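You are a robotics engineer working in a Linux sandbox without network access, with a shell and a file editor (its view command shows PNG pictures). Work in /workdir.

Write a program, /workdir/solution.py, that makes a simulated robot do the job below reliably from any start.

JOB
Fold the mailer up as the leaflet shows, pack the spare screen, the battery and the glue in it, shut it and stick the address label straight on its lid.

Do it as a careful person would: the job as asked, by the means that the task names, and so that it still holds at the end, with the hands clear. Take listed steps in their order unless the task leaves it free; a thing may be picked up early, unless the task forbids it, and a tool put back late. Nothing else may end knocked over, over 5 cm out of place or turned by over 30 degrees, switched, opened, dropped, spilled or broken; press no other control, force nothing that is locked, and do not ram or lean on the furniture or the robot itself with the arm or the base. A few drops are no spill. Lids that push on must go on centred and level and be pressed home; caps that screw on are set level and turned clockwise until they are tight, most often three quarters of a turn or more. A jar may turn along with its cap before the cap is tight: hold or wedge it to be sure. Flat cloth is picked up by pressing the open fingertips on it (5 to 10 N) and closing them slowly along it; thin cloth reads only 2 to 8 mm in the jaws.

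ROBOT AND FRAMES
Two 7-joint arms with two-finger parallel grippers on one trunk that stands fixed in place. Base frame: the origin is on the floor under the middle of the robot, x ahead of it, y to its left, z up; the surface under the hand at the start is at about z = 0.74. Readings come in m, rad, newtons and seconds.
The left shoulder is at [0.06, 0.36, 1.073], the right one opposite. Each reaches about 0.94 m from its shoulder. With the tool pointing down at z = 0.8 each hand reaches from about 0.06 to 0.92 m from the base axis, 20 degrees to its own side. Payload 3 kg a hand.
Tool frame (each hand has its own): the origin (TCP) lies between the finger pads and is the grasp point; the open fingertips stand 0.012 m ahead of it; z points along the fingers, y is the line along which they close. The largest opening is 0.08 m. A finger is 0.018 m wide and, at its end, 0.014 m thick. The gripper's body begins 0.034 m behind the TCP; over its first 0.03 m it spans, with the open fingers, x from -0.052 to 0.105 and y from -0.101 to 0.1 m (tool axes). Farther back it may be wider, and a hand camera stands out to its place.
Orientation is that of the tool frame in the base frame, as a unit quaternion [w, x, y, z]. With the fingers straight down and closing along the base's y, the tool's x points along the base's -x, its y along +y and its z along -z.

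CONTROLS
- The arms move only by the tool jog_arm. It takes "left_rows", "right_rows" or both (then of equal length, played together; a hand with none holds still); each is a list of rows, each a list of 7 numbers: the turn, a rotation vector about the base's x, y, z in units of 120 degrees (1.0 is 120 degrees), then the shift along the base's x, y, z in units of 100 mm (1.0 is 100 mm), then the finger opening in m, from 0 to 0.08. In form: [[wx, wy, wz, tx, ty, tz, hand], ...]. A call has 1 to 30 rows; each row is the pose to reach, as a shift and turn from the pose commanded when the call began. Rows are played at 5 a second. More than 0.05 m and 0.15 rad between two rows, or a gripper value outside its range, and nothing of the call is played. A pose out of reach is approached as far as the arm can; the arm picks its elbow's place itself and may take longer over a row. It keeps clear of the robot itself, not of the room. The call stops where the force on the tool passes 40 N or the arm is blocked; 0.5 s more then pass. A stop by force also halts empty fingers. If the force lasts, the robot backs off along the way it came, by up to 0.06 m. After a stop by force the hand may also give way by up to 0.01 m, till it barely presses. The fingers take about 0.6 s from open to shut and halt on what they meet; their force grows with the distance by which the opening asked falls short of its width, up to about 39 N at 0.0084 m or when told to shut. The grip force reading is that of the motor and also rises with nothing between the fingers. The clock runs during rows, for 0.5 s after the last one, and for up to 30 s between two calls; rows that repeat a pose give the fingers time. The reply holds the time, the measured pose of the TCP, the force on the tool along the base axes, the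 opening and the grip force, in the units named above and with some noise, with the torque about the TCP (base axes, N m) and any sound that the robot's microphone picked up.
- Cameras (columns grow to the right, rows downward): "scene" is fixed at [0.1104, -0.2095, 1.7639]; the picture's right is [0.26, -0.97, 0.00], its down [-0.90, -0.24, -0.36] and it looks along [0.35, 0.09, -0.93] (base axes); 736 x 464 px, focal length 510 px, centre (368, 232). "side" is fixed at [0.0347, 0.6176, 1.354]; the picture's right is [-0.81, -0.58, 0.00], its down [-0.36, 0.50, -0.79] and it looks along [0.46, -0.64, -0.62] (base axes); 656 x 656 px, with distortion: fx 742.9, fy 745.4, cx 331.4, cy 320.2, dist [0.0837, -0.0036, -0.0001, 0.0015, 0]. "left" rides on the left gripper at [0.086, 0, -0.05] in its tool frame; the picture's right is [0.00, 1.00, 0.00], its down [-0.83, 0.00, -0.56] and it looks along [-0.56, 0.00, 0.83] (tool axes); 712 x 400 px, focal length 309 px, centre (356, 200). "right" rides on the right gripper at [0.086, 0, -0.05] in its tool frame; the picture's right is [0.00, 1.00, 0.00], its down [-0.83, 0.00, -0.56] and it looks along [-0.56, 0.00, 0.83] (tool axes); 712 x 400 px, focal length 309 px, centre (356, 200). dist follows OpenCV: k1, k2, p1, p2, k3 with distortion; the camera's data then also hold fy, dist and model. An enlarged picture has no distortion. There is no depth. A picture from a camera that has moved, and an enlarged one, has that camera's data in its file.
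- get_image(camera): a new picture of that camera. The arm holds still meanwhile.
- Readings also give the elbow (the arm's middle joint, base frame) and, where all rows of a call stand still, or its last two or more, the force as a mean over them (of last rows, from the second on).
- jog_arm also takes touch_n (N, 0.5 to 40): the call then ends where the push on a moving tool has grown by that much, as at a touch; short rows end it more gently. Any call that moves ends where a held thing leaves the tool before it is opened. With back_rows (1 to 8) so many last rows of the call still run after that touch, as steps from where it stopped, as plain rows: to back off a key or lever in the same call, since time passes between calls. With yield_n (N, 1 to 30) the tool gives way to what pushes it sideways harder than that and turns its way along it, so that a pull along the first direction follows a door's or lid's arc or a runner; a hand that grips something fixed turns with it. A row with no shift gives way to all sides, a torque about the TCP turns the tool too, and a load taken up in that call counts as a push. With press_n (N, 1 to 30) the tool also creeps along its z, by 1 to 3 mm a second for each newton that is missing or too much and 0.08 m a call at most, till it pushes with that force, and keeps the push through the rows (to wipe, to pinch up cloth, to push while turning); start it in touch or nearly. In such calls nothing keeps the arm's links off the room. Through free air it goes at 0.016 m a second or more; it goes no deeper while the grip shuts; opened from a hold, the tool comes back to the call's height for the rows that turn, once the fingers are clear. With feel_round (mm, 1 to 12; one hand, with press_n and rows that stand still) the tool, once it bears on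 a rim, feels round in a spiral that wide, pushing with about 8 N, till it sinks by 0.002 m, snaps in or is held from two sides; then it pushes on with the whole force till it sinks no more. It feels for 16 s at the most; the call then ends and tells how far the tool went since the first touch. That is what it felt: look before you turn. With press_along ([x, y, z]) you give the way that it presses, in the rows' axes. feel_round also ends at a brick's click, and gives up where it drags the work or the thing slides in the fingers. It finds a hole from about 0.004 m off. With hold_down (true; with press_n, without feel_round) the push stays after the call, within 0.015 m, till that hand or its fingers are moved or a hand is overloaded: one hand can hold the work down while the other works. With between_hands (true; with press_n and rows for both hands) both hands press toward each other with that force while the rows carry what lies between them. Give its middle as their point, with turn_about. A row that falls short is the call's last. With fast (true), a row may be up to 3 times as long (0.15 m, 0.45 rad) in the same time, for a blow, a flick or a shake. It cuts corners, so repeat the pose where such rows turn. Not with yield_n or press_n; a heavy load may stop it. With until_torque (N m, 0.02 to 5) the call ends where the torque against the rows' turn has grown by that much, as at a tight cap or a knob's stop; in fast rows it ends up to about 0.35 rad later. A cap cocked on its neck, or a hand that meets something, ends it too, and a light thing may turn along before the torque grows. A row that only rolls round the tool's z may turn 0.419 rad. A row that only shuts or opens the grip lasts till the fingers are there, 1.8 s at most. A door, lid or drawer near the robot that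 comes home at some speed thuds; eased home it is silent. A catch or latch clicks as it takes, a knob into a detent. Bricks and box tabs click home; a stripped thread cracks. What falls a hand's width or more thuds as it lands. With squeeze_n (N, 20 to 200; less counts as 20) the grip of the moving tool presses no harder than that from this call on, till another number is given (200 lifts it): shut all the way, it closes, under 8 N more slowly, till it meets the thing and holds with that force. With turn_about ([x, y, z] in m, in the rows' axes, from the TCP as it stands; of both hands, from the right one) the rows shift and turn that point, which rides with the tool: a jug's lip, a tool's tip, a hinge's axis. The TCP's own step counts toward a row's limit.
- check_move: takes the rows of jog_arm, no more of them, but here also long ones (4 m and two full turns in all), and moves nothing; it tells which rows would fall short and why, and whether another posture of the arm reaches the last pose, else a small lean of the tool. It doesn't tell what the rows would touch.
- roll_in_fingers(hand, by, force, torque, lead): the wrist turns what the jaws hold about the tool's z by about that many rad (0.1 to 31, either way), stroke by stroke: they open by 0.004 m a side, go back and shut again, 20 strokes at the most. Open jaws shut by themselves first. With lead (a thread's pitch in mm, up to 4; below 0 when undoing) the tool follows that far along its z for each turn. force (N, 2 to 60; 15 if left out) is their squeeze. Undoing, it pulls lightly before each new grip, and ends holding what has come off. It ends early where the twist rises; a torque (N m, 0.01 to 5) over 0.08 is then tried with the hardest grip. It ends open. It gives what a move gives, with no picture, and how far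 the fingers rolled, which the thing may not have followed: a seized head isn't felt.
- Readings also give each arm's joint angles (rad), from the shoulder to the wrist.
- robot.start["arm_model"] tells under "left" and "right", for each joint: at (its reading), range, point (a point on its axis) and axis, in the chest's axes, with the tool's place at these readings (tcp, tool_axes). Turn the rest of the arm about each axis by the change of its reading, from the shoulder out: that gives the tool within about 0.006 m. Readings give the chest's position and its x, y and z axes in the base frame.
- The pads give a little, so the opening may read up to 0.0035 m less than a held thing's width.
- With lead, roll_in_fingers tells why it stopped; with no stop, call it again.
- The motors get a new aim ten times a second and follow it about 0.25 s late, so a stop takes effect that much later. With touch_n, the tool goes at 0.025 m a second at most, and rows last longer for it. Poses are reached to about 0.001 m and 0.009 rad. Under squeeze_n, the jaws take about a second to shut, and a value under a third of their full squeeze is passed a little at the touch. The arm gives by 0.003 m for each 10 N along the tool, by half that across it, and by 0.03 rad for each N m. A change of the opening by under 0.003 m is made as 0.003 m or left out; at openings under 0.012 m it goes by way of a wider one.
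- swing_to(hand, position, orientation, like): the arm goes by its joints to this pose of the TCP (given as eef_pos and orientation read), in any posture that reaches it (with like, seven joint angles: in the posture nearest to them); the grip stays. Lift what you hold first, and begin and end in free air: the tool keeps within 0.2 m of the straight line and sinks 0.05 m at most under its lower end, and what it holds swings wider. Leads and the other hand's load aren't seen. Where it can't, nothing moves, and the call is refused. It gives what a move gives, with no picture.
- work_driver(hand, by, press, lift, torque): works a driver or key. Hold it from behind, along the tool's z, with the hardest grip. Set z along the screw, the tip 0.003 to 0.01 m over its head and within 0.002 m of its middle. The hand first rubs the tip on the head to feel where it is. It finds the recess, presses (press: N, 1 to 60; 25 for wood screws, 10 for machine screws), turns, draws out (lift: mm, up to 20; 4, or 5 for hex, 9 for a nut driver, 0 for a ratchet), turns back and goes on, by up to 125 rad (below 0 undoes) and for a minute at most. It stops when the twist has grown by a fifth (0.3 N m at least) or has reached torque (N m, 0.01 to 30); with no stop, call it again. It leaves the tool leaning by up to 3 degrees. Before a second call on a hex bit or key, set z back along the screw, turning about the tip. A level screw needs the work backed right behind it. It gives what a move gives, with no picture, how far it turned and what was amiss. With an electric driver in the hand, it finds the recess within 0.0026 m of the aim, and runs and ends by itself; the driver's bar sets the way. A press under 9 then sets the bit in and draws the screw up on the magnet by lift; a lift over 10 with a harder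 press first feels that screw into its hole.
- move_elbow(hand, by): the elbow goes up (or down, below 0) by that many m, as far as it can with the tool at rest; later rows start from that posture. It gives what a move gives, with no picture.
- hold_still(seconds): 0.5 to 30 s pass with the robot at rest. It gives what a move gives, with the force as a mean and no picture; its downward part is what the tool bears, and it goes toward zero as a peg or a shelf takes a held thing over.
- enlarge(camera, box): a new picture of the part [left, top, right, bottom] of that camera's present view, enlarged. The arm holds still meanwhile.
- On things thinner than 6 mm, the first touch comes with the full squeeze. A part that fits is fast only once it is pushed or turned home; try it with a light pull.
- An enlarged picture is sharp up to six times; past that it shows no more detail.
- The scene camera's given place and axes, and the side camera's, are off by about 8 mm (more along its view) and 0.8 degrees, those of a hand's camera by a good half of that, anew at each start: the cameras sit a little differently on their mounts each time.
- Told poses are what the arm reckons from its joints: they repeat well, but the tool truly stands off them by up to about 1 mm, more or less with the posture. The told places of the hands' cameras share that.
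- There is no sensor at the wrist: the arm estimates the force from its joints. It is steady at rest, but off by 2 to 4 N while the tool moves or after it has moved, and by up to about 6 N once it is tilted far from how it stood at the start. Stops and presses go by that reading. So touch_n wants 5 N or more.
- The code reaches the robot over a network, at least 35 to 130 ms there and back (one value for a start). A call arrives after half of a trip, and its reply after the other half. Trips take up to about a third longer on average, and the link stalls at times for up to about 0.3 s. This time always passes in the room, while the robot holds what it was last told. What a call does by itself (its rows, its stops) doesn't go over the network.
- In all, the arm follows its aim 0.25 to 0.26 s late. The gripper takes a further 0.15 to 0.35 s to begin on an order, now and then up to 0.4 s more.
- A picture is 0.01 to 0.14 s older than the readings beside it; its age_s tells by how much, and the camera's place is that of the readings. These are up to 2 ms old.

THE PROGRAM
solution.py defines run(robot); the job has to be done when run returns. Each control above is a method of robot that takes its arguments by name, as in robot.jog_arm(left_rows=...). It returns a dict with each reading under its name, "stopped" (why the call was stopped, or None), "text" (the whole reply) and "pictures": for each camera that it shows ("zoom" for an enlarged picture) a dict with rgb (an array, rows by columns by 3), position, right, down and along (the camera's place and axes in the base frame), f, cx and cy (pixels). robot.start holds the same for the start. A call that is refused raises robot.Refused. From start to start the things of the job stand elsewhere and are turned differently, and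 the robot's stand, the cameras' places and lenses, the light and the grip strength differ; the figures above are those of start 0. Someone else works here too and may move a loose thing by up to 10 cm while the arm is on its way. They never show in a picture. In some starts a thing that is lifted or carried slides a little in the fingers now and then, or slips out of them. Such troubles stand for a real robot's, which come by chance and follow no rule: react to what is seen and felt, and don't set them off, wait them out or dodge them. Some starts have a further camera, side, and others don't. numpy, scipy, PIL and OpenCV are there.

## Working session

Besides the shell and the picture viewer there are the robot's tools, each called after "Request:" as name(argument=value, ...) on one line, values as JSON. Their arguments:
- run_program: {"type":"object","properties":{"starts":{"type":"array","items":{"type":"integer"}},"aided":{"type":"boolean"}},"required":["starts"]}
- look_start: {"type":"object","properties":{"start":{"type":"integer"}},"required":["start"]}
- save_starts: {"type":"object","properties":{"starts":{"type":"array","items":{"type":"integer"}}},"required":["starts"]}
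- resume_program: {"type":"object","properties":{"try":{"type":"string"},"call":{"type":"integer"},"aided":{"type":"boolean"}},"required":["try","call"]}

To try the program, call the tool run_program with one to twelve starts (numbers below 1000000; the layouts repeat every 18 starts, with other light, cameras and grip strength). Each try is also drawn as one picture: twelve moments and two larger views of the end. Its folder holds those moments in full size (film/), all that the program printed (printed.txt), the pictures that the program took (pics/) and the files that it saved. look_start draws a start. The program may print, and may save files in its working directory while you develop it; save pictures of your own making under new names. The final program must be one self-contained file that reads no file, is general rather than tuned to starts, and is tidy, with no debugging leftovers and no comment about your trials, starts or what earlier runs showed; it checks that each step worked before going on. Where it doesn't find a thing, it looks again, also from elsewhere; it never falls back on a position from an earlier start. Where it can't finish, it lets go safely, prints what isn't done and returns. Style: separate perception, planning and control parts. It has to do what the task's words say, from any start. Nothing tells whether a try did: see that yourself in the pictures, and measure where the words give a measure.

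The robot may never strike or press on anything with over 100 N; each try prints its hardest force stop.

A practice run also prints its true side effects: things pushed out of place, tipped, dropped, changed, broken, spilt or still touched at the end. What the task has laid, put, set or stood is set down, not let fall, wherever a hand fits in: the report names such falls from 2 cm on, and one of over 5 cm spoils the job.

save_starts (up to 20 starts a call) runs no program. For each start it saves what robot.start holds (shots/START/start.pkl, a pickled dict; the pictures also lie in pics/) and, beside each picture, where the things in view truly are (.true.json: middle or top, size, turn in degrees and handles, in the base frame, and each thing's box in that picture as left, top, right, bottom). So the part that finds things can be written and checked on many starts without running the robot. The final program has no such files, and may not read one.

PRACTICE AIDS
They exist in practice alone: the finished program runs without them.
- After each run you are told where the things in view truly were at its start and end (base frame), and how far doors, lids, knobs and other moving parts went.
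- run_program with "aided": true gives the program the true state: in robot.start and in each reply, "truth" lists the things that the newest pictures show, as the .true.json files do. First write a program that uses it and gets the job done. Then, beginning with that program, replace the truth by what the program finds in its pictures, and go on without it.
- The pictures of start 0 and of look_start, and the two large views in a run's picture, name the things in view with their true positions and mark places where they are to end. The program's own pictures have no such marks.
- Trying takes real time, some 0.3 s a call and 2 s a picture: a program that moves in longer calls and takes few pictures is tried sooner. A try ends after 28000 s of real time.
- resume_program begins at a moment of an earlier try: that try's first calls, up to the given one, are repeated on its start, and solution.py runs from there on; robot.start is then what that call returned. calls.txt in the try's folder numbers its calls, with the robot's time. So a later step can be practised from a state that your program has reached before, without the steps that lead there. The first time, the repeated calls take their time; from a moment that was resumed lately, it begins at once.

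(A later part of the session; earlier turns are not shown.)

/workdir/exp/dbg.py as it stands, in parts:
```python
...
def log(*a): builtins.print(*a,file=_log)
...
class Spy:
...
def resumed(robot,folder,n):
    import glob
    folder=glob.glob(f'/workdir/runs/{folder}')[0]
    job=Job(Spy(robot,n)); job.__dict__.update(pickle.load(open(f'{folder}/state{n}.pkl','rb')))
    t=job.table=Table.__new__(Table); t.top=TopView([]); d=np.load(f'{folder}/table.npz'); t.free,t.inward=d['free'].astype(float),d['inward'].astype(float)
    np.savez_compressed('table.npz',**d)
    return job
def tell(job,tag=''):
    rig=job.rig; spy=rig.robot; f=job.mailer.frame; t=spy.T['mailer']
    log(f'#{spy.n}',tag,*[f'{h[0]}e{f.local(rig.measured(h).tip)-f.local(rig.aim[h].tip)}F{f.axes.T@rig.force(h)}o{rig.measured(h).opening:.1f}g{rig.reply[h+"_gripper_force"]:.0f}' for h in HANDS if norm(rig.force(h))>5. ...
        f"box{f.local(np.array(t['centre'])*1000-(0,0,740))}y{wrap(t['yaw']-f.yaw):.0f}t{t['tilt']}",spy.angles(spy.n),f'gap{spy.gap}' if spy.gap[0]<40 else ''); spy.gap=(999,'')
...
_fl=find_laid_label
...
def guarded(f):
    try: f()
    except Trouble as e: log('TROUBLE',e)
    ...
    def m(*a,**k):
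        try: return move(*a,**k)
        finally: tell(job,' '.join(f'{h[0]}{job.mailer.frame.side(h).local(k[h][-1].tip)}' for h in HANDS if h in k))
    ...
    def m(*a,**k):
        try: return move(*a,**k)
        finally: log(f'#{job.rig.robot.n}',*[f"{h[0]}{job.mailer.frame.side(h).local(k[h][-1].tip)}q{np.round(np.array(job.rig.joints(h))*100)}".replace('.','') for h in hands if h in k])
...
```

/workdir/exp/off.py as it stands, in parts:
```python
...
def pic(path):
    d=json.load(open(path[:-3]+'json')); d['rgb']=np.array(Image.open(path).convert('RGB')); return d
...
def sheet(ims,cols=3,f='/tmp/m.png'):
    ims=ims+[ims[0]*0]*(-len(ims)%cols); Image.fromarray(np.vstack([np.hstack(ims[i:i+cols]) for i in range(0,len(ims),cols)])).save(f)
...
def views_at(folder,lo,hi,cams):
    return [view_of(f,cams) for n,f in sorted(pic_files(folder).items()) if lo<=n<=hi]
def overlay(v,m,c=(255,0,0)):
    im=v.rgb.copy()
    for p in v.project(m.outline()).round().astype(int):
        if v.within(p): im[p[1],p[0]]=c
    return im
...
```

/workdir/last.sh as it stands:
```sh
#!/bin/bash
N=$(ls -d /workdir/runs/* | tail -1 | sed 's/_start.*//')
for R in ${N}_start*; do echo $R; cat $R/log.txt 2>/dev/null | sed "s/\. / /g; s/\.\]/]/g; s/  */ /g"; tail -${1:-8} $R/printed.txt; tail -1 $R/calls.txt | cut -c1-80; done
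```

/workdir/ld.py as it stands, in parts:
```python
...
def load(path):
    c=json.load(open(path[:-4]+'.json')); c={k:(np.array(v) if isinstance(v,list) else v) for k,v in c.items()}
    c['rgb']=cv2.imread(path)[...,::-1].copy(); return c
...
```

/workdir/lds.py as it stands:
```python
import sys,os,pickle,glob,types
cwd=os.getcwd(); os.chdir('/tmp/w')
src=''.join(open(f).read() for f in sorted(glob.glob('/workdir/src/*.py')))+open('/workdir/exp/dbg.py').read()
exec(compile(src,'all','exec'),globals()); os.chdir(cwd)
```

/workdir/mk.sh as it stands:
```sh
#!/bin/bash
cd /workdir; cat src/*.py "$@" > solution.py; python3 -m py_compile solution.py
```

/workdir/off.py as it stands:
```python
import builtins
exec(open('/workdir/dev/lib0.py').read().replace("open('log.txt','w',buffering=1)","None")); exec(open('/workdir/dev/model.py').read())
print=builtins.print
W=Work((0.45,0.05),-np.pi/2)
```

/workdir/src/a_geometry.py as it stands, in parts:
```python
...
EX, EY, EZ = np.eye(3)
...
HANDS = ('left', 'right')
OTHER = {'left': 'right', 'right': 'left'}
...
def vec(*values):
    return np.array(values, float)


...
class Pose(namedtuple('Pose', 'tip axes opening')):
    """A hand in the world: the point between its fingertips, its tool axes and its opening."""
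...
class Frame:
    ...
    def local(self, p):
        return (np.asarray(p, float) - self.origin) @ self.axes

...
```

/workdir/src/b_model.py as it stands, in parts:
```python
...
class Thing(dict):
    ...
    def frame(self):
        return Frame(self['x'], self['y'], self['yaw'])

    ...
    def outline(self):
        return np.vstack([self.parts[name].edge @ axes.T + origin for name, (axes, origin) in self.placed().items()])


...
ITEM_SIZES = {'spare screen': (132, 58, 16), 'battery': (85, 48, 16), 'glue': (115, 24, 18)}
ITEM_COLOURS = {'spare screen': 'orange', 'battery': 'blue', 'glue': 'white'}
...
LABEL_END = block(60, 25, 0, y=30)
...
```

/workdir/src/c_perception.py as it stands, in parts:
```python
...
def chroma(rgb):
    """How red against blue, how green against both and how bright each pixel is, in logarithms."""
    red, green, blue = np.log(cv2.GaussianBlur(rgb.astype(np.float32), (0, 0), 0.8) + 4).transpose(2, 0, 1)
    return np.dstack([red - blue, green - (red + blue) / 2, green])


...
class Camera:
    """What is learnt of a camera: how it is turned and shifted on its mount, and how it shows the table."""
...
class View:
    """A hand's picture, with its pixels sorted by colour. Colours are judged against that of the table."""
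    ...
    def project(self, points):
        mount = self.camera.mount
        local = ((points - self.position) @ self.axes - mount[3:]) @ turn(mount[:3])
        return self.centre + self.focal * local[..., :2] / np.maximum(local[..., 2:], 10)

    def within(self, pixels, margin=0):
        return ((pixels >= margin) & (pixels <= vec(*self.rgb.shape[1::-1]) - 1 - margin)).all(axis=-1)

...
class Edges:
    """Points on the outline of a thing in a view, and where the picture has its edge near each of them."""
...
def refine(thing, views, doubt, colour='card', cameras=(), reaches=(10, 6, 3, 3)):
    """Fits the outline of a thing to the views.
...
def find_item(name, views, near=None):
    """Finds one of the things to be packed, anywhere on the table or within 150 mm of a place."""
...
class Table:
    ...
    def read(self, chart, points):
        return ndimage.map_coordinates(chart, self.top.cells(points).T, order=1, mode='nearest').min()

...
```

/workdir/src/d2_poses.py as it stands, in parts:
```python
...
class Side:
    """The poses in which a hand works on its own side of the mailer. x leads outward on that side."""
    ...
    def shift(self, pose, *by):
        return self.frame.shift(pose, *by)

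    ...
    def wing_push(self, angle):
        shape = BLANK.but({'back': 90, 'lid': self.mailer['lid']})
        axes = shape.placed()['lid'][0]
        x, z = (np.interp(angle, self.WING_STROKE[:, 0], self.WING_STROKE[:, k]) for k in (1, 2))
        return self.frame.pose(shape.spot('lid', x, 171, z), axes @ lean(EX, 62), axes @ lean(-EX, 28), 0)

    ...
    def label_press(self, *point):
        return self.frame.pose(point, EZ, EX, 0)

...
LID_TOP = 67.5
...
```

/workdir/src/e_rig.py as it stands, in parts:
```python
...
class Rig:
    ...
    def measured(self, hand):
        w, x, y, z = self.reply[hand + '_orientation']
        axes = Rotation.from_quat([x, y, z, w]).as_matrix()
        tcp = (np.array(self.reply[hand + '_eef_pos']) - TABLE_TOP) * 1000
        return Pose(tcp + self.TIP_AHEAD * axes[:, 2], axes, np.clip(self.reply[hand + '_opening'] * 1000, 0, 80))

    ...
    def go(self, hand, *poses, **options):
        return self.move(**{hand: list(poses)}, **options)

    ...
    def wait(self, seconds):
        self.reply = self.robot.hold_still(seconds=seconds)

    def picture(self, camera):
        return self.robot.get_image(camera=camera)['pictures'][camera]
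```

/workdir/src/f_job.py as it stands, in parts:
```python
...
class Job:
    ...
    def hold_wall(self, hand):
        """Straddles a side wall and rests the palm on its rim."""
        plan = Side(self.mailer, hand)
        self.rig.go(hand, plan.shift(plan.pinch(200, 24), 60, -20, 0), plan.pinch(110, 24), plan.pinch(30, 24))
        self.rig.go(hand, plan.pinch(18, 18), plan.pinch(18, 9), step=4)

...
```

```bash
cd /workdir; sed -n 598,616p runs/161_start3/calls.txt | tr '\n' ';'; cat > exp/r1.py <<'E'
def main(robot):
    import shutil
    job=resumed(robot,'161_start3',581); rig=job.rig; rig.robot.n=611
    rig.picture('left'); rig.picture('scene'); rig.wait(0.5); log(rig.robot.T['address label'],rig.robot.T['mailer'])
    left=Side(job.mailer,'left'); log(job.mailer.frame.local(rig.measured('left').tip))
    for y in (28,):
        rig.go('left', left.label_press(0, y, 100))
        for p in [left.label_press(x, y, z) for x in (15, -15) for z in (78, 68, 65, 62.5, 62.5, 62.5, 68, 78)]:
            rig.go('left',p); tell(job,str(job.mailer.frame.local(p.tip))+str(job.mailer.frame.local(np.array(rig.robot.T['address label']['centre'])*1000-(0,0,740))))
def run(robot): guarded(lambda: main(robot))
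E
./mk.sh exp/dbg.py exp/r1.py
```

```text
598 1239.1 s get_image;599 1241.0 s jog_arm;600 1241.7 s jog_arm;601 1245.5 s jog_arm;602 1245.6 s get_image;603 1250.0 s jog_arm;604 1251.5 s jog_arm;605 1253.1 s jog_arm;606 1255.7 s jog_arm;607 1257.3 s jog_arm;608 1258.4 s jog_arm;609 1260.7 s jog_arm;610 1266.5 s swing_to;611 1270.8 s jog_arm;612 1272.1 s jog_arm;613 1274.6 s jog_arm;614 1276.4 s jog_arm;615 1278.5 s jog_arm;616 1280.9 s swing_to;
```

Request:
resume_program(try="161_start3", call=611, aided=true)

```text
start 3: the program ran to its end; ended at 1286 s after 21 calls; force stops 0; side effects: none; picture: runs/165_start3/film.png
truly, at the start (base frame, m): mailer middle [0.685, -0.036, 0.741], turned 130.0 degrees; spare screen middle [0.485, 0.183, 0.748], turned 38.0 degrees; mailer inside top [0.682, -0.039, 0.743], turned 130.0 degrees; battery middle [0.709, 0.174, 0.748], turned -41.0 degrees; glue middle [0.554, 0.331, 0.749], turned -89.0 degrees; address label middle [0.53, -0.467, 0.815], turned -95.0 degrees; mailer tuck flap middle [0.502, -0.188, 0.741], turned to -0.0 degrees (shut 90.0, open 0.0); mailer lid middle [0.561, -0.139, 0.741], turned to -0.0 degrees (shut 90.0, open 0.0); mailer left lid wing middle [0.626, -0.216, 0.741], turned to 0.0 degrees (shut 90.0, open 0.0); mailer right lid wing middle [0.497, -0.061, 0.741], turned to 0.0 degrees (shut 90.0, open 0.0); mailer back wall middle [0.622, -0.088, 0.741], turned to -0.0 degrees (shut 90.0, open 0.0); mailer left back ear middle [0.692, -0.169, 0.741], turned to 0.0 degrees (shut 90.0, open 0.0); mailer right inner wall middle [0.563, 0.112, 0.741], turned to -0.0 degrees (shut 90.0, open 0.0); mailer right back ear middle [0.556, -0.005, 0.741], turned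 to 0.0 degrees (shut 90.0, open 0.0); mailer right wall top middle [0.585, 0.085, 0.741], turned to -0.0 degrees (shut 90.0, open 0.0); mailer right outer wall middle [0.608, 0.057, 0.741], turned to -0.0 degrees (shut 90.0, open 0.0)
truly, at the end (base frame, m): mailer middle [0.472, 0.023, 0.741], turned -89.0 degrees; address label middle [0.488, 0.02, 0.808], turned -88.0 degrees; mailer lid middle [0.473, 0.023, 0.806], turned to 90.9 degrees (shut 90.0, open 0.0); mailer back wall middle [0.521, 0.024, 0.774], turned to 90.2 degrees (shut 90.0, open 0.0); mailer right wall top middle [0.473, -0.062, 0.807], turned to 90.4 degrees (shut 90.0, open 0.0); mailer right lid wing middle [0.476, -0.053, 0.782], turned to 92.1 degrees (shut 90.0, open 0.0); mailer right inner wall middle [0.473, -0.058, 0.775], turned to 89.0 degrees (shut 90.0, open 0.0); mailer right outer wall middle [0.473, -0.065, 0.774], turned to 89.6 degrees (shut 90.0, open 0.0); mailer tuck flap middle [0.426, 0.022, 0.776], turned to 88.7 degrees (shut 90.0, open 0.0); mailer left lid wing middle [0.473, 0.098, 0.782], turned to 94.3 degrees (shut 90.0, open 0.0); mailer front wall middle [0.423, 0.022, 0.774], turned to 89.5 degrees (shut 90.0, open 0.0); mailer left wall top middle [0.47, 0.108, 0.807], turned to 88.8 degrees (shut 90.0, open 0.0); mailer left back ear middle [0.498, 0.109, 0.772], turned to 89.4 degrees (shut 90.0, open 0.0); mailer left inner wall middle [0.47, 0.105, 0.775], turned to 90.5 degrees (shut 90.0, open 0.0); mailer left outer wall middle [0.47, 0.112, 0.774], turned to 89.6 degrees (shut 90.0, open 0.0); label feeder middle [0.57, -0.47, 0.777], turned -95.0 degrees
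truly, parts that move: mailer tuck flap turns from 90 (shut) to 0 (open) degrees: -0 at the start, -0 to 88.7 on the way, 88.7 at the end; mailer lid turns from 90 (shut) to 0 (open) degrees: -0 at the start, -0 to 91.5 on the way, 90.9 at the end; mailer left lid wing turns from 90 (shut) to 0 (open) degrees: 0 at the start, 0 to 94.3 on the way, 94.3 at the end; mailer right lid wing turns from 90 (shut) to 0 (open) degrees: 0 at the start, 0 to 92.1 on the way, 92.1 at the end; mailer back wall turns from 90 (shut) to 0 (open) degrees: -0 at the start, -0 to 91 on the way, 90.2 at the end; mailer left back ear turns from 90 (shut) to 0 (open) degrees: 0 at the start, 0 to 89.4 on the way, 89.4 at the end; mailer right inner wall turns from 90 (shut) to 0 (open) degrees: -0 at the start, -0 to 89 on the way, 89 at the end; mailer right back ear turns from 90 (shut) to 0 (open) degrees: 0 at the start, 0 to 0 on the way, 0 at the end
```

```bash
cd /workdir; ./last.sh | cut -c1-330 | head -32
```

```text
/workdir/runs/165_start3
{'name': 'address label', 'centre': [0.487, 0.021, 0.807], 'size': [0.06, 0.085, 0.0], 'yaw': -88.0, 'tilt': 2, 'foot_top_z': [0.805, 0.809]} {'name': 'mailer', 'centre': [0.471, 0.024, 0.741], 'size': [0.176, 0.098, 0.003], 'yaw': -89.0, 'tilt': 0, 'foot_top_z': [0.74, 0.743]}
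[ 1 29 100]
#616 [-15 28 78][ 4 1 67] box[ 1 -15 1]y-0t0 LID=92 B=90 Ltop=89 Rtop=90 Lwing=94 Rwing=92 T=88 Liw=90 Riw=89 F=90 Low=90 Row=90 Lbe=89 
#617 [-15 28 68][ 4 1 67] le[-1 -0 1]F[-3 0 5]o0.0g2 box[ 1 -14 1]y-0t0 LID=91 B=90 Ltop=89 Rtop=90 Lwing=94 Rwing=92 T=88 Liw=90 Riw=89 F=90 Low=90 Row=90 Lbe=89 
#618 [-15 28 65][ 5 1 68] le[-0 -0 4]F[-4 -1 10]o0.0g1 box[ 2 -14 2]y-0t0 LID=91 B=90 Ltop=89 Rtop=90 Lwing=94 Rwing=92 T=89 Liw=90 Riw=89 F=90 Low=90 Row=90 Lbe=89 
#619 [-15 28 62][ 5 2 68] le[-0 0 6]F[-5 -2 16]o0.0g2 box[ 2 -14 2]y-0t0 LID=91 B=90 Ltop=89 Rtop=90 Lwing=94 Rwing=92 T=88 Liw=90 Riw=89 F=90 Low=90 Row=90 Lbe=89 
#620 [-15 28 62][ 5 2 68] le[-0 0 6]F[-5 -1 16]o0.0g2 box[ 2 -14 2]y-0t0 LID=91 B=90 Ltop=89 Rtop=90 Lwing=94 Rwing=92 T=88 Liw=90 Riw=89 F=90 Low=90 Row=90 Lbe=89 
#621 [-15 28 62][ 5 2 68] le[-0 0 6]F[-5 -2 16]o0.0g1 box[ 2 -14 2]y-0t0 LID=91 B=90 Ltop=89 Rtop=90 Lwing=94 Rwing=92 T=88 Liw=90 Riw=89 F=90 Low=90 Row=90 Lbe=89 
#622 [-15 28 68][ 5 1 68] le[-0 0 1]F[-2 1 5]o0.0g2 box[ 2 -14 1]y-0t0 LID=91 B=90 Ltop=89 Rtop=90 Lwing=94 Rwing=92 T=89 Liw=90 Riw=89 F=90 Low=90 Row=90 Lbe=89 
#623 [-15 28 78][ 5 1 68] box[ 2 -14 1]y-0t0 LID=91 B=90 Ltop=89 Rtop=90 Lwing=94 Rwing=92 T=89 Liw=90 Riw=89 F=90 Low=90 Row=90 Lbe=89 
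#624 [15 28 78][ 5 1 68] box[ 2 -14 1]y-0t0 LID=91 B=90 Ltop=89 Rtop=90 Lwing=94 Rwing=92 T=89 Liw=90 Riw=89 F=90 Low=90 Row=90 Lbe=89 
#625 [15 28 68][ 5 1 68] box[ 2 -14 2]y-0t0 LID=91 B=90 Ltop=89 Rtop=90 Lwing=94 Rwing=92 T=89 Liw=90 Riw=89 F=90 Low=90 Row=90 Lbe=89 
#626 [15 28 65][ 5 2 68] le[-0 0 4]F[-4 -1 11]o0.0g1 box[ 2 -14 2]y-0t1 LID=91 B=90 Ltop=89 Rtop=90 Lwing=94 Rwing=92 T=89 Liw=90 Riw=89 F=90 Low=90 Row=90 Lbe=89 
#627 [15 28 62][ 5 2 68] le[-0 0 6]F[-5 -2 15]o0.0g2 box[ 2 -14 2]y-0t0 LID=91 B=90 Ltop=89 Rtop=90 Lwing=94 Rwing=92 T=89 Liw=90 Riw=89 F=90 Low=90 Row=90 Lbe=89 
#628 [15 28 62][ 5 2 68] le[-0 0 6]F[-5 -1 14]o0.0g2 box[ 2 -14 2]y-0t0 LID=91 B=90 Ltop=89 Rtop=90 Lwing=94 Rwing=92 T=89 Liw=90 Riw=89 F=90 Low=90 Row=90 Lbe=89 
#629 [15 28 62][ 5 2 68] le[-0 0 6]F[-5 -2 15]o0.0g2 box[ 2 -14 2]y-0t0 LID=91 B=90 Ltop=89 Rtop=90 Lwing=94 Rwing=92 T=89 Liw=90 Riw=89 F=90 Low=90 Row=90 Lbe=89 
#630 [15 28 68][ 5 2 68] box[ 2 -14 2]y-0t0 LID=91 B=90 Ltop=89 Rtop=90 Lwing=94 Rwing=92 T=89 Liw=90 Riw=89 F=90 Low=90 Row=90 Lbe=89 
#631 [15 28 78][ 5 2 68] box[ 2 -14 1]y-0t0 LID=91 B=90 Ltop=89 Rtop=90 Lwing=94 Rwing=92 T=89 Liw=90 Riw=89 F=90 Low=90 Row=90 Lbe=89 
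632 1285.8 s jog_arm
```

```bash
cd /workdir; cat > /tmp/p.py <<'E'
exec(open('/workdir/exp/off.py').read())
f='/workdir/runs/161_start3'
st=pickle.load(open(f+'/state581.pkl','rb')); V=views_at(f,590,604,st['cameras'])
sheet([overlay(v,st['mailer']) for v in V],2)
E
python3 /tmp/p.py
```

```text
(no output)
```

View /tmp/m.png

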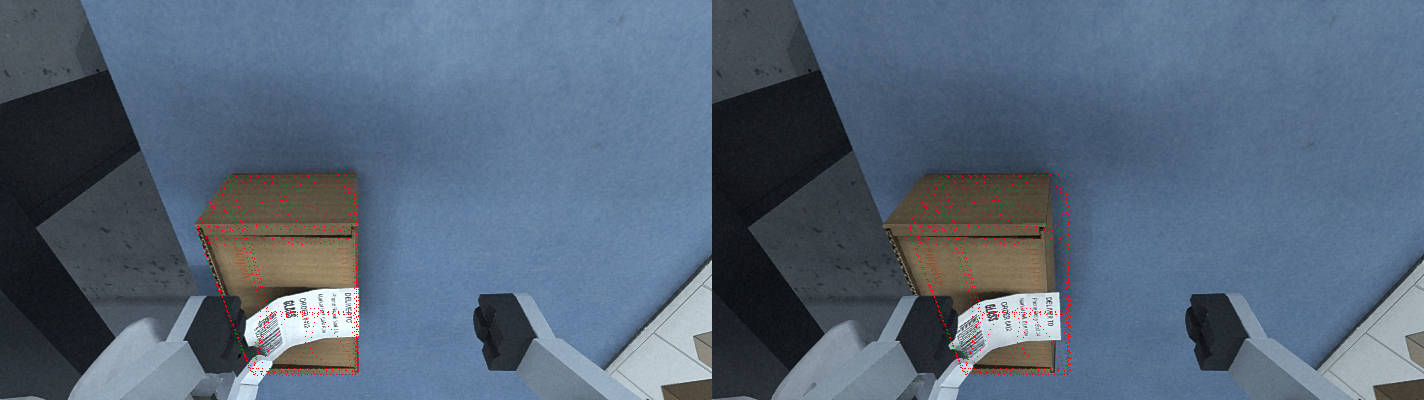

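```bash
cd /workdir; cat > /tmp/p.py <<'E'
exec(open('/workdir/exp/off.py').read())
for f in sorted(glob.glob('/workdir/runs/1[56][18]_start*')):
    S=sorted(int(re.findall(r'state(\d+)',s)[0]) for s in glob.glob(f+'/state*.pkl'))
    if 'laid' not in open(f+'/log.txt').read(): continue
    n=S[-2]; st=pickle.load(open(f+f'/state{n}.pkl','rb')); m=st['mailer']
    for v in views_at(f,n+8,S[-1]-8,st['cameras']):
        r,s=refine(m,[v],dict(x=15,y=15,yaw=4),reaches=(14,8,4,3))
        e=_fl(LABEL_END,r.frame,LID_TOP+1,[v])
        print(f[-11:],np.round(m.frame.local(r.frame.origin)[:2],1).tolist(),round(r['yaw']-m['yaw'],1),round(s,2),e and (np.round(r.frame.local(e.frame.origin)[:2],1).tolist(),round(e['yaw']-r['yaw'],1)))
    print('   ',[l for l in open(f+'/log.txt') if 'laid' in l])
E
python3 /tmp/p.py; cat > exp/r1.py <<'E'
def main(robot):
    job=resumed(robot,'161_start7',398); rig=job.rig; hand='left'; plan=Side(job.mailer,hand)
    job.hold_wall(OTHER[hand])
    under = plan.wing_push(-15)
    rig.go(hand, plan.shift(under, 50, -10, 100), plan.shift(under, 40, 0, 0), under); tell(job)
    for a in range(0,161,32):
        rig.go(hand,*map(plan.wing_push,range(a,min(161,a+32),8))); rig.picture('scene'); rig.picture('left'); tell(job,str(a+24))
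def run(robot): guarded(lambda: main(robot))
E
./mk.sh exp/dbg.py exp/r1.py
```

```text
/158_start0 [-1.5, 0.9] -0.7 0.35 ([-1.1, 0.7], np.float64(0.8))
    ['laid [-3.  2.] 0.1\n', 'laid [-2. -0.] -1.6\n']
/158_start1 [-0.9, 0.4] -0.3 0.38 ([-0.8, 3.0], np.float64(-0.3))
    ['laid [-2.  3.] -0.5\n', 'laid [-1.  2.] -1.4\n']
/158_start2 [-0.7, -0.0] -0.3 0.33 ([-1.6, 3.6], np.float64(0.8))
/158_start2 [-0.9, 0.1] -0.4 0.31 ([0.5, -0.6], np.float64(0.3))
    ['laid [-2.  4.] 0.5\n', 'laid [-0. -0.] -0.0\n', 'laid [-0. -1.] -0.3\n']
/161_start3 [-1.1, -0.3] -0.2 0.43 ([-4.1, 8.8], np.float64(0.5))
/161_start3 [-1.1, -15.1] -0.5 0.22 ([0.5, 15.3], np.float64(0.7))
    ['laid [-5.  8.] 0.3\n', 'laid [-0.  0.] 0.2\n', 'laid [ 3. 15.] 0.2\n']
/161_start4 [-1.6, -0.1] 0.1 0.48 ([-1.7, -0.7], np.float64(-0.1))
    ['laid [-3. -1.] 0.1\n', 'laid [-0. -2.] 1.2\n']
/161_start7 [0.1, 0.1] -0.3 0.58 ([-0.8, 3.1], np.float64(0.7))
    ['laid [-1.  3.] 0.4\n', 'laid [0. 1.] 1.0\n']
/161_start8 [-0.9, -0.8] -0.3 0.49 ([0.3, 2.0], np.float64(1.0))
    ['laid [-1.  1.] 0.7\n', 'laid [-1.  1.] 0.1\n']
```

Request:
resume_program(try="161_start7", call=398, aided=true)

```text
start 7: the program ran to its end; ended at 854 s after 22 calls; force stops 0; side effects: order mailer left dust is still touched; order mailer right side is still touched; order mailer right inner is still touched; order mailer right roll is still touched; picture: runs/166_start7/film.png
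truly, at the start (base frame, m): mailer middle [0.464, -0.197, 0.741], turned -74.0 degrees; spare screen middle [0.684, 0.207, 0.748], turned 54.0 degrees; mailer inside top [0.467, -0.196, 0.743], turned -74.0 degrees; battery middle [0.449, 0.296, 0.748], turned -163.0 degrees; glue middle [0.647, 0.075, 0.749], turned -172.0 degrees; address label middle [0.627, -0.396, 0.815], turned -88.0 degrees; mailer right outer wall middle [0.497, -0.314, 0.741], turned to -0.0 degrees (shut 90.0, open 0.0); mailer right front ear middle [0.416, -0.322, 0.741], turned to -0.0 degrees (shut 90.0, open 0.0); mailer front wall middle [0.386, -0.22, 0.741], turned to 0.0 degrees (shut 90.0, open 0.0); mailer right wall top middle [0.507, -0.348, 0.741], turned to -0.0 degrees (shut 90.0, open 0.0); mailer right back ear middle [0.57, -0.277, 0.741], turned to 0.0 degrees (shut 90.0, open 0.0); mailer back wall middle [0.542, -0.175, 0.741], turned to -0.0 degrees (shut 90.0, open 0.0); mailer right inner wall middle [0.517, -0.381, 0.741], turned to -0.0 degrees (shut 90.0, open 0.0); mailer left front ear middle [0.357, -0.118, 0.741], turned to -0.0 degrees (shut 90.0, open 0.0); mailer left outer wall middle [0.43, -0.081, 0.741], turned to -0.0 degrees (shut 90.0, open 0.0); mailer right lid wing middle [0.646, -0.249, 0.741], turned to 0.0 degrees (shut 90.0, open 0.0)
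truly, at the end (base frame, m): mailer middle [0.483, 0.031, 0.746], turned -91.0 degrees; spare screen middle [0.686, 0.42, 0.748], turned 180.0 degrees; mailer inside top [0.487, 0.031, 0.747], turned -91.0 degrees; battery middle [0.445, 0.48, 0.748], turned 0.0 degrees; glue middle [0.72, 0.233, 0.749], turned 89.0 degrees; address label middle [0.627, -0.396, 0.815], turned -88.0 degrees; mailer right front ear middle [0.454, -0.055, 0.772], turned to 89.4 degrees (shut 90.0, open 0.0); mailer right inner wall middle [0.482, -0.053, 0.775], turned to 87.4 degrees (shut 90.0, open 0.0); mailer right outer wall middle [0.482, -0.059, 0.774], turned to 89.6 degrees (shut 90.0, open 0.0); mailer left lid wing middle [0.573, 0.08, 0.838], turned to 160.4 degrees (shut 90.0, open 0.0); mailer right wall top middle [0.482, -0.057, 0.806], turned to 93.0 degrees (shut 90.0, open 0.0); mailer right back ear middle [0.509, -0.056, 0.773], turned to 89.4 degrees (shut 90.0, open 0.0); mailer lid middle [0.576, 0.026, 0.828], turned to -68.3 degrees (shut 90.0, open 0.0); mailer tuck flap middle [0.624, 0.023, 0.874], turned to 60.5 degrees (shut 90.0, open 0.0); mailer front wall middle [0.434, 0.03, 0.778], turned to 90.4 degrees (shut 90.0, open 0.0); mailer left back ear middle [0.511, 0.114, 0.781], turned to 89.4 degrees (shut 90.0, open 0.0)
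truly, parts that move: mailer right outer wall turns from 90 (shut) to 0 (open) degrees: -0 at the start, -0.1 to 90.5 on the way, 89.6 at the end; mailer right front ear turns from 90 (shut) to 0 (open) degrees: -0 at the start, -50.7 to 154.9 on the way, 89.4 at the end; mailer front wall turns from 90 (shut) to 0 (open) degrees: 0 at the start, 0 to 151.4 on the way, 90.4 at the end; mailer right wall top turns from 90 (shut) to 0 (open) degrees: -0 at the start, -0.5 to 93 on the way, 93 at the end; mailer right back ear turns from 90 (shut) to 0 (open) degrees: 0 at the start, -33.5 to 151.2 on the way, 89.4 at the end; mailer back wall turns from 90 (shut) to 0 (open) degrees: -0 at the start, -0 to 149.5 on the way, 89.9 at the end; mailer right inner wall turns from 90 (shut) to 0 (open) degrees: -0 at the start, -0 to 140.8 on the way, 87.4 at the end; mailer left front ear turns from 90 (shut) to 0 (open) degrees: -0 at the start, -55.9 to 149 on the way, 89.4 at the end
```

```bash
cd /workdir; ./last.sh | cut -c1-250 | head -32
```

```text
/workdir/runs/166_start7
#402 re[-0 0 6]F[-1 -1 14]o10.2g4 box[-2 -3 3]y1t1 Rtop=90 Lbe=89 Rfe=89 Riw=90 Row=90 Rbe=89 F=90 B=89 
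#405 24 re[0 0 6]F[ 1 -2 15]o10.1g4 box[-2 -3 5]y1t3 Lwing=10 Ltop=89 Rtop=91 Lbe=89 Rfe=90 Riw=89 Row=90 Rbe=90 F=90 B=90 
#408 56 re[1 0 6]F[ 4 -2 16]o10.2g4 box[-1 -0 7]y-1t4 Lwing=27 Ltop=89 Rtop=93 Lbe=89 Rfe=90 Riw=88 Row=90 Rbe=90 F=90 B=90 
#411 88 re[1 1 6]F[ 3 -1 15]o10.4g5 box[-1 1 7]y-1t4 Lwing=68 Ltop=89 Rtop=93 Lbe=89 Rfe=90 Riw=88 Row=90 Rbe=90 F=90 B=90 
#414 120 re[1 1 6]F[ 2 -0 14]o10.4g5 box[-1 1 7]y-1t4 Lwing=113 Ltop=89 Rtop=93 T=60 LID=-63 Rfe=90 Riw=87 Row=90 Rbe=90 F=90 
#417 152 re[1 1 6]F[ 2 -0 14]o10.6g4 box[-1 1 6]y-2t3 Lwing=155 Ltop=89 Rtop=93 T=60 LID=-67 Rfe=90 Riw=87 Row=90 Rbe=90 F=90 
#420 184 re[1 1 6]F[ 1 -0 14]o10.6g5 box[-1 2 6]y-2t3 Lwing=160 Rtop=93 Lbe=89 T=60 LID=-68 Rfe=89 Riw=87 Row=90 Rbe=89 F=90 
420 854.4 s get_image
```

```bash
cd /workdir; cat > /tmp/p.py <<'E'
exec(open('/workdir/exp/off.py').read())
ims=[]
for f,name,ns in (('161_start10','glue',(32,34,40)),('161_start3','battery',(510,512)),('161_start4','spare screen',(494,))):
    f='/workdir/runs/'+f
    st=pickle.load(open(f+'/state7.pkl','rb'))
    for n in ns:
        cams=st['cameras']; v=views_at(f,n,n,cams)[0]
        tip=v.position+v.axes[:,2]*(-v.position[2]/v.axes[2,2])
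        it=find_item(name,[v],tip); im=v.rgb.copy()
        e=Edges(it,v,ITEM_COLOURS[name],3)
        for p in v.project(it.outline()+EZ*ITEM_SIZES[name][2]).round().astype(int):
            if v.within(p): im[p[1],p[0]]=(255,0,0)
        for p in e.target.round().astype(int): im[p[1],p[0]]=(0,255,0)
        c=v.project(it.frame.origin).astype(int); c=np.clip(c,(130,110),(712-130,400-110))
        ims.append(cv2.resize(im[c[1]-110:c[1]+110,c[0]-130:c[0]+130],None,fx=1.8,fy=1.8,interpolation=cv2.INTER_NEAREST)); print(name,n,{k:round(x,1) for k,x in it.items()},np.round(cams['left'].mount,1).tolist())
sheet(ims,3)
E
python3 /tmp/p.py
```

```text
glue 32 {'x': np.float64(693.5), 'y': np.float64(274.9), 'yaw': np.float64(-1.8)} [0.2, 0.0, -0.6, 1.6, 0.9, 3.3]
glue 34 {'x': np.float64(695.3), 'y': np.float64(268.2), 'yaw': np.float64(5.4)} [0.2, 0.0, -0.6, 1.6, 0.9, 3.3]
glue 40 {'x': np.float64(695.7), 'y': np.float64(261.5), 'yaw': np.float64(13.8)} [0.2, 0.0, -0.6, 1.6, 0.9, 3.3]
battery 510 {'x': np.float64(786.7), 'y': np.float64(439.7), 'yaw': np.float64(0.0)} [-0.3, -0.1, 0.4, -0.0, -5.0, -4.5]
battery 512 {'x': np.float64(778.2), 'y': np.float64(439.3), 'yaw': np.float64(0.4)} [-0.3, -0.1, 0.4, -0.0, -5.0, -4.5]
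spare screen 494 {'x': np.float64(440.8), 'y': np.float64(519.6), 'yaw': np.float64(0.1)} [-0.9, -0.1, -0.2, -4.1, -4.9, -8.4]
```

View /tmp/m.png

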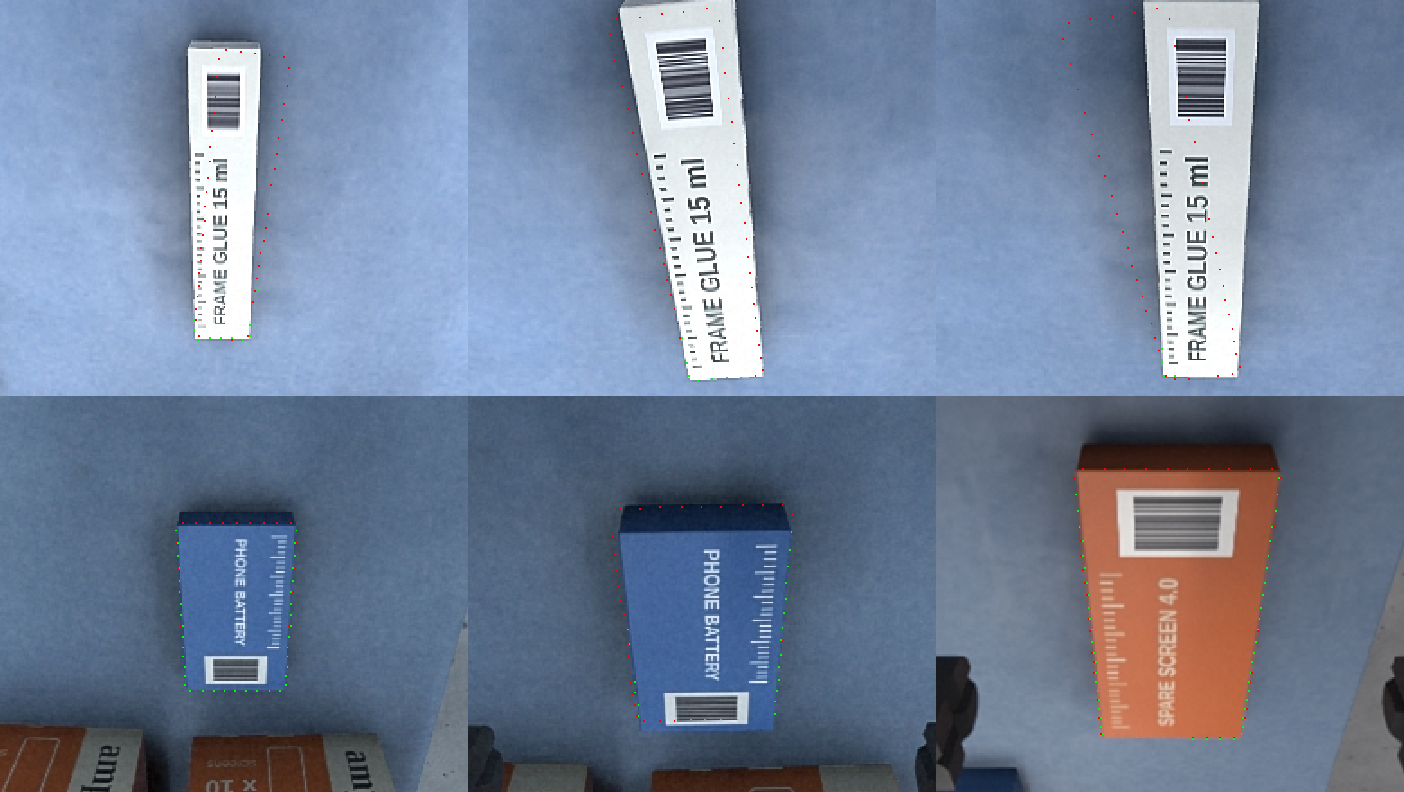

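```bash
cd /workdir; cat > /tmp/p.py <<'E'
exec(open('/workdir/exp/off.py').read())
seen={}
for f in sorted(glob.glob('/workdir/runs/*_start*')):
    if os.path.exists(f+'/state7.pkl'): seen[int(f.split('start')[1])]=f
A=[]
for k,f in sorted(seen.items()):
    st=pickle.load(open(f+'/state7.pkl','rb'))
    if 'cameras' not in st: continue
    M=[st['cameras'][h].mount for h in HANDS]; A+=M
    p=pic(sorted(glob.glob(f+'/pics/*_left.png'))[1])
    print(k,*[np.round(m,1).tolist() for m in M],p['f'],p['cx'],p['cy'],[l[:70] for l in open(f+'/log.txt') if 'located' in l][-1:])
print(np.round(np.mean(A,0),2).tolist(),np.round(np.std(A,0),2).tolist())
E
python3 /tmp/p.py; cat runs/161_start4/pics/$(ls runs/161_start4/pics | grep left.json | sed -n 3p)
```

```text
0 [0.0, -0.2, 0.0, -0.9, -7.1, 3.8] [-0.7, -0.1, 0.2, 0.1, -3.3, -0.4] 309.0 356.0 200.0 ['located #518 spare screen moved 2 err [0. 4. 1.]\n']
1 [-0.6, -0.3, -0.5, -3.3, -3.9, 10.4] [-0.2, 0.2, -0.4, -1.5, -0.9, -5.8] 309.0 356.0 200.0 []
2 [0.1, 0.2, -0.4, 3.0, -4.4, 0.8] [-0.1, -0.0, 0.1, -0.6, -0.7, -3.8] 309.0 356.0 200.0 ['located #539 glue moved 2 err [4. 3. 1.]\n']
3 [-0.3, -0.1, 0.4, -0.0, -5.0, -4.5] [-0.5, 0.0, -0.0, -3.6, -2.3, 7.7] 309.0 356.0 200.0 ['located #538 glue moved 1 err [-6. -0.  0.]\n']
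4 [-0.9, -0.1, -0.2, -4.1, -4.9, -8.4] [-0.8, 0.2, 0.0, 0.5, -1.5, 1.5] 309.0 356.0 200.0 ['located #546 glue moved 2 err [-6.  1. -1.]\n']
5 [0.0, 0.1, -0.4, 1.5, -5.7, -6.2] [-0.1, -0.2, -0.4, 0.3, -4.9, 5.7] 309.0 356.0 200.0 ['located #440 battery moved 0 err [-5.  0.  1.]\n']
6 [-0.4, -0.6, -0.4, -1.9, -6.2, -4.5] [-0.5, 0.1, -0.1, 0.1, 0.5, -5.5] 309.0 356.0 200.0 ['located #536 glue moved 1 err [-4.  0.  0.]\n']
7 [-0.1, 0.0, -0.4, 2.9, -4.4, -2.4] [-0.4, -0.2, -0.4, -2.3, 3.5, 4.0] 309.0 356.0 200.0 ['located #544 glue moved 2 err [-0.  6.  1.]\n']
8 [-0.8, 0.1, -0.1, 1.3, 0.8, 4.0] [-0.4, -0.2, 0.3, 1.8, -1.4, -5.2] 309.0 356.0 200.0 []
9 [-0.1, -0.3, -0.1, 2.1, -3.7, 9.5] [-0.0, 0.5, -0.1, -2.4, 2.5, -1.4] 309.0 356.0 200.0 []
10 [0.2, 0.0, -0.6, 1.6, 0.9, 3.3] [-0.1, -0.1, -0.4, 1.7, -1.2, -7.0] 309.0 356.0 200.0 ['located #50 glue moved 23 err [3. 1. 1.]\n']
12 [-0.1, 0.3, 0.2, -2.4, -3.6, -1.8] [-0.4, -0.3, 0.3, 2.5, -3.9, 1.9] 309.0 356.0 200.0 ['located #67 spare screen moved 105 err [-1.  1. -0.]\n']
13 [0.2, 0.0, 0.2, 2.4, -6.1, -6.6] [0.1, 0.1, 0.5, 3.2, 0.2, 0.9] 309.0 356.0 200.0 []
[-0.26, -0.03, -0.1, 0.09, -2.56, -0.39] [0.31, 0.22, 0.31, 2.17, 2.76, 5.22]
{"position": [0.5568, 0.2332, 1.103], "right": [1.0, -0.0024, -0.0052], "down": [0.001, -0.8271, 0.562], "along": [-0.0056, -0.562, -0.8271], "f": 309.0, "cx": 356.0, "cy": 200.0, "age_s": 0.026}
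```

```bash
cd /workdir; cat > /tmp/p.py <<'E'
exec(open('/workdir/exp/off.py').read())
def classes(v):
    im=np.zeros_like(v.rgb)
    for n,c in (('table',(60,90,160)),('card',(200,150,80)),('orange',(255,80,0)),('blue',(0,0,255)),('white',(255,255,255)),('dark',(70,70,70))): im[v.masks[n]]=c
    return im
ims=[]
for f,n in (('161_start10',32),('161_start10',40),('161_start10',242)):
    f='/workdir/runs/'+f; st=pickle.load(open(f+'/state7.pkl','rb')); v=views_at(f,n,n,st['cameras'])[0]; ims+=[v.rgb,classes(v)]
    if n==32:
        c=chroma(v.rgb); print(np.round(v.camera.table_colour,2).tolist()); 
        for y in (130,170,210): print(np.round(c[y,290:420:8]-v.camera.table_colour,2).T.tolist()[0::2])
sheet(ims,2)
E
python3 /tmp/p.py
```

```text
[-0.36000001430511475, -0.019999999552965164, 5.269999980926514]
[[0.029999999329447746, 0.03999999910593033, 0.05000000074505806, 0.07000000029802322, 0.10999999940395355, 0.10999999940395355, 0.3499999940395355, 0.36000001430511475, 0.3400000035762787, 0.36000001430511475, 0.3400000035762787, 0.07000000029802322, 0.05000000074505806, 0.019999999552965164, 0.019999999552965164, 0.009999999776482582, 0.029999999329447746], [-0.029999999329447746, -0.05999999865889549, -0.10999999940395355, -0.1899999976158142, -0.23000000417232513, -0.3499999940395355, 0.25999999046325684, 0.2800000011920929, 0.029999999329447746, 0.2800000011920929, 0.15000000596046448, -0.30000001192092896, -0.2199999988079071, -0.20000000298023224, -0.18000000715255737, -0.17000000178813934, -0.12999999523162842]]
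[[0.019999999552965164, 0.009999999776482582, 0.029999999329447746, 0.05000000074505806, 0.07999999821186066, 0.07999999821186066, 0.3499999940395355, 0.36000001430511475, 0.30000001192092896, 0.36000001430511475, 0.17000000178813934, 0.07000000029802322, 0.05999999865889549, 0.05000000074505806, 0.029999999329447746, 0.019999999552965164, 0.019999999552965164], [-0.029999999329447746, -0.05000000074505806, -0.03999999910593033, -0.10999999940395355, -0.17000000178813934, -0.2800000011920929, 0.25999999046325684, 0.2800000011920929, -0.07999999821186066, 0.2800000011920929, -0.23999999463558197, -0.17000000178813934, -0.15000000596046448, -0.09000000357627869, -0.10000000149011612, -0.09000000357627869, -0.10000000149011612]]
[[0.019999999552965164, 0.009999999776482582, 0.009999999776482582, -0.009999999776482582, 0.009999999776482582, 0.0, -0.0, 0.019999999552965164, 0.009999999776482582, 0.019999999552965164, 0.009999999776482582, 0.009999999776482582, -0.0, 0.009999999776482582, 0.0, -0.009999999776482582, 0.0], [-0.03999999910593033, -0.07000000029802322, -0.07000000029802322, -0.09000000357627869, -0.07999999821186066, -0.09000000357627869, -0.11999999731779099, -0.10000000149011612, -0.12999999523162842, -0.10000000149011612, -0.09000000357627869, -0.07000000029802322, -0.09000000357627869, -0.05999999865889549, -0.07000000029802322, -0.07999999821186066, -0.07999999821186066]]
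```

View /tmp/m.png

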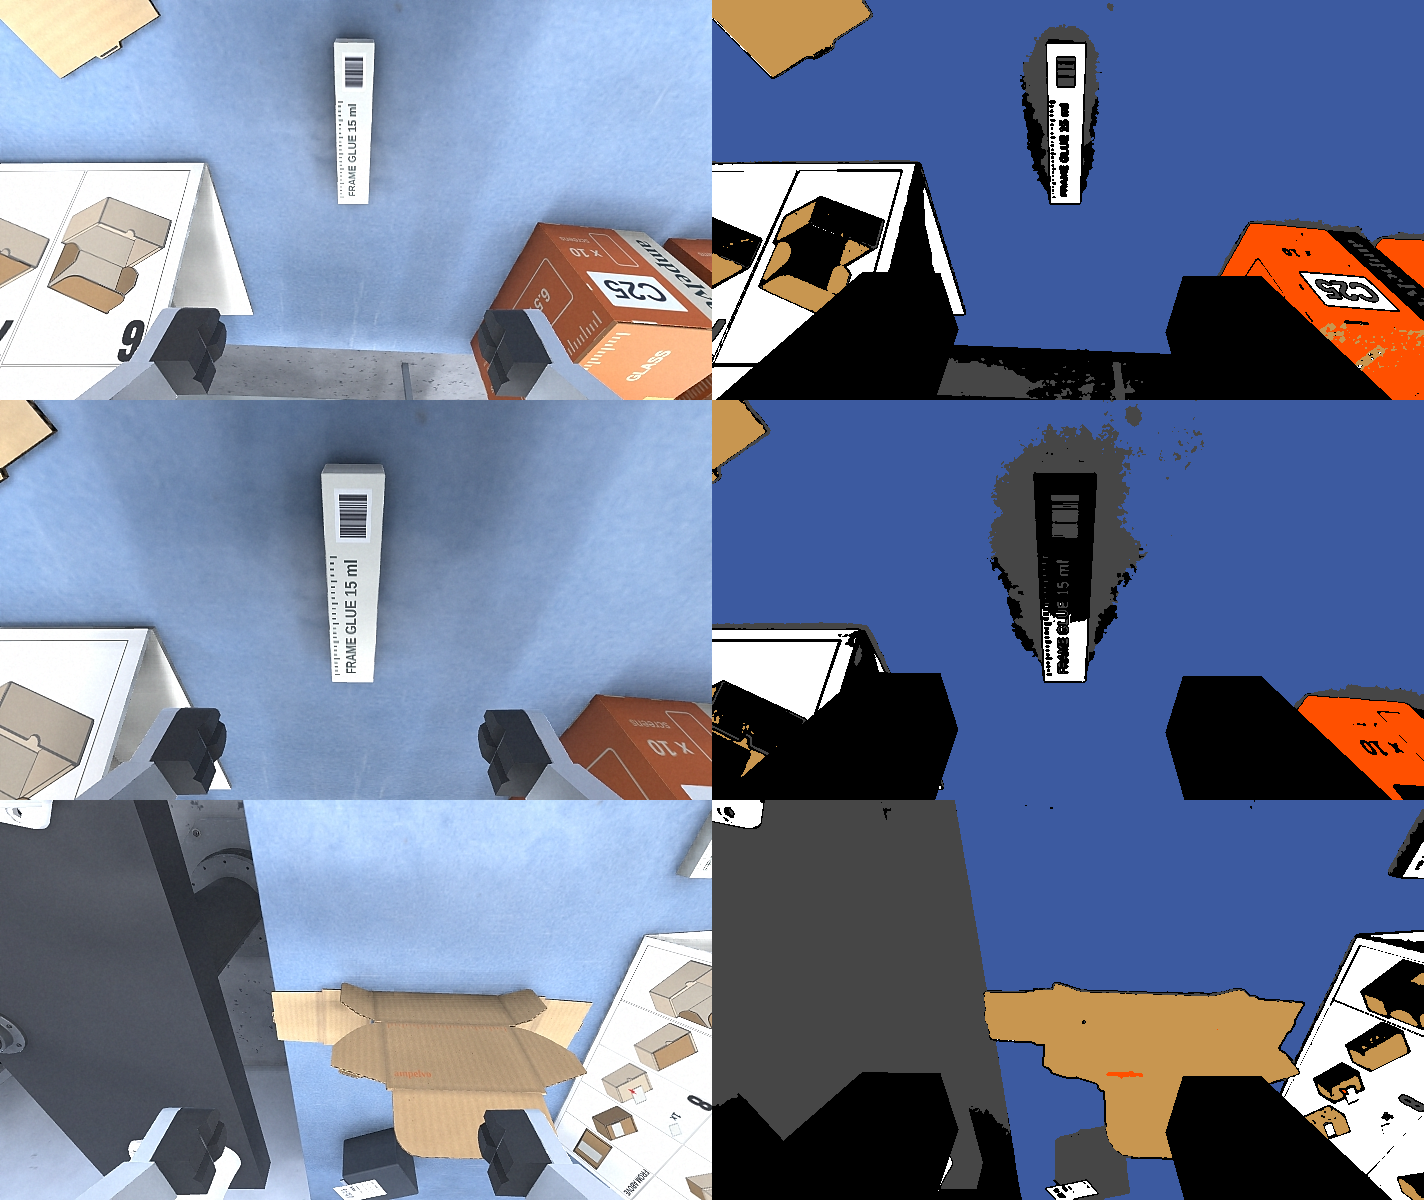

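```bash
cd /workdir; ls shots | tr '\n' ' '; cat > /tmp/p.py <<'E'
exec(open('/workdir/exp/off.py').read())
rows=[]
for d in sorted(glob.glob('/workdir/shots/*'),key=lambda d:int(d.split('/')[-1])):
    s=pickle.load(open(d+'/start.pkl','rb'))
    for h in HANDS:
        c=Camera(); p=s['pictures'][h]
        try: v=View(p,c,Pose(vec(0,0,2000),np.eye(3),80))
        except Exception as e: print(d,e); continue
        rows.append((round(float(c.table_colour[2]),2),round(float(c.table_colour[0]),2),round(float(c.table_colour[1]),2),d.split('/')[-1]+h[0]))
rows.sort(); print(len(rows)); print(rows[:8]); print(rows[-10:]); print(sorted(r[1] for r in rows)[::4])
E
python3 /tmp/p.py
```

```text
0 1 10 11 12 13 14 15 16 17 2 3 4 5 6 7 8 9 36
[(4.4, -0.39, -0.01, '5r'), (4.47, -0.37, -0.01, '2r'), (4.6, -0.38, -0.01, '1r'), (4.63, -0.31, -0.02, '4r'), (4.63, -0.31, -0.01, '13r'), (4.64, -0.34, 0.02, '12r'), (4.67, -0.35, -0.02, '17r'), (4.71, -0.36, -0.01, '9r')]
[(4.85, -0.35, -0.03, '7r'), (4.85, -0.32, -0.01, '6r'), (4.86, -0.37, -0.03, '14r'), (4.86, -0.3, -0.02, '0r'), (4.89, -0.34, -0.02, '15r'), (4.92, -0.34, -0.02, '9l'), (4.96, -0.26, 0.01, '8l'), (5.05, -0.28, -0.03, '15l'), (5.07, -0.17, -0.02, '6l'), (5.33, -0.36, -0.01, '10l')]
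[-0.44, -0.38, -0.37, -0.36, -0.34, -0.34, -0.31, -0.28, -0.23]
```

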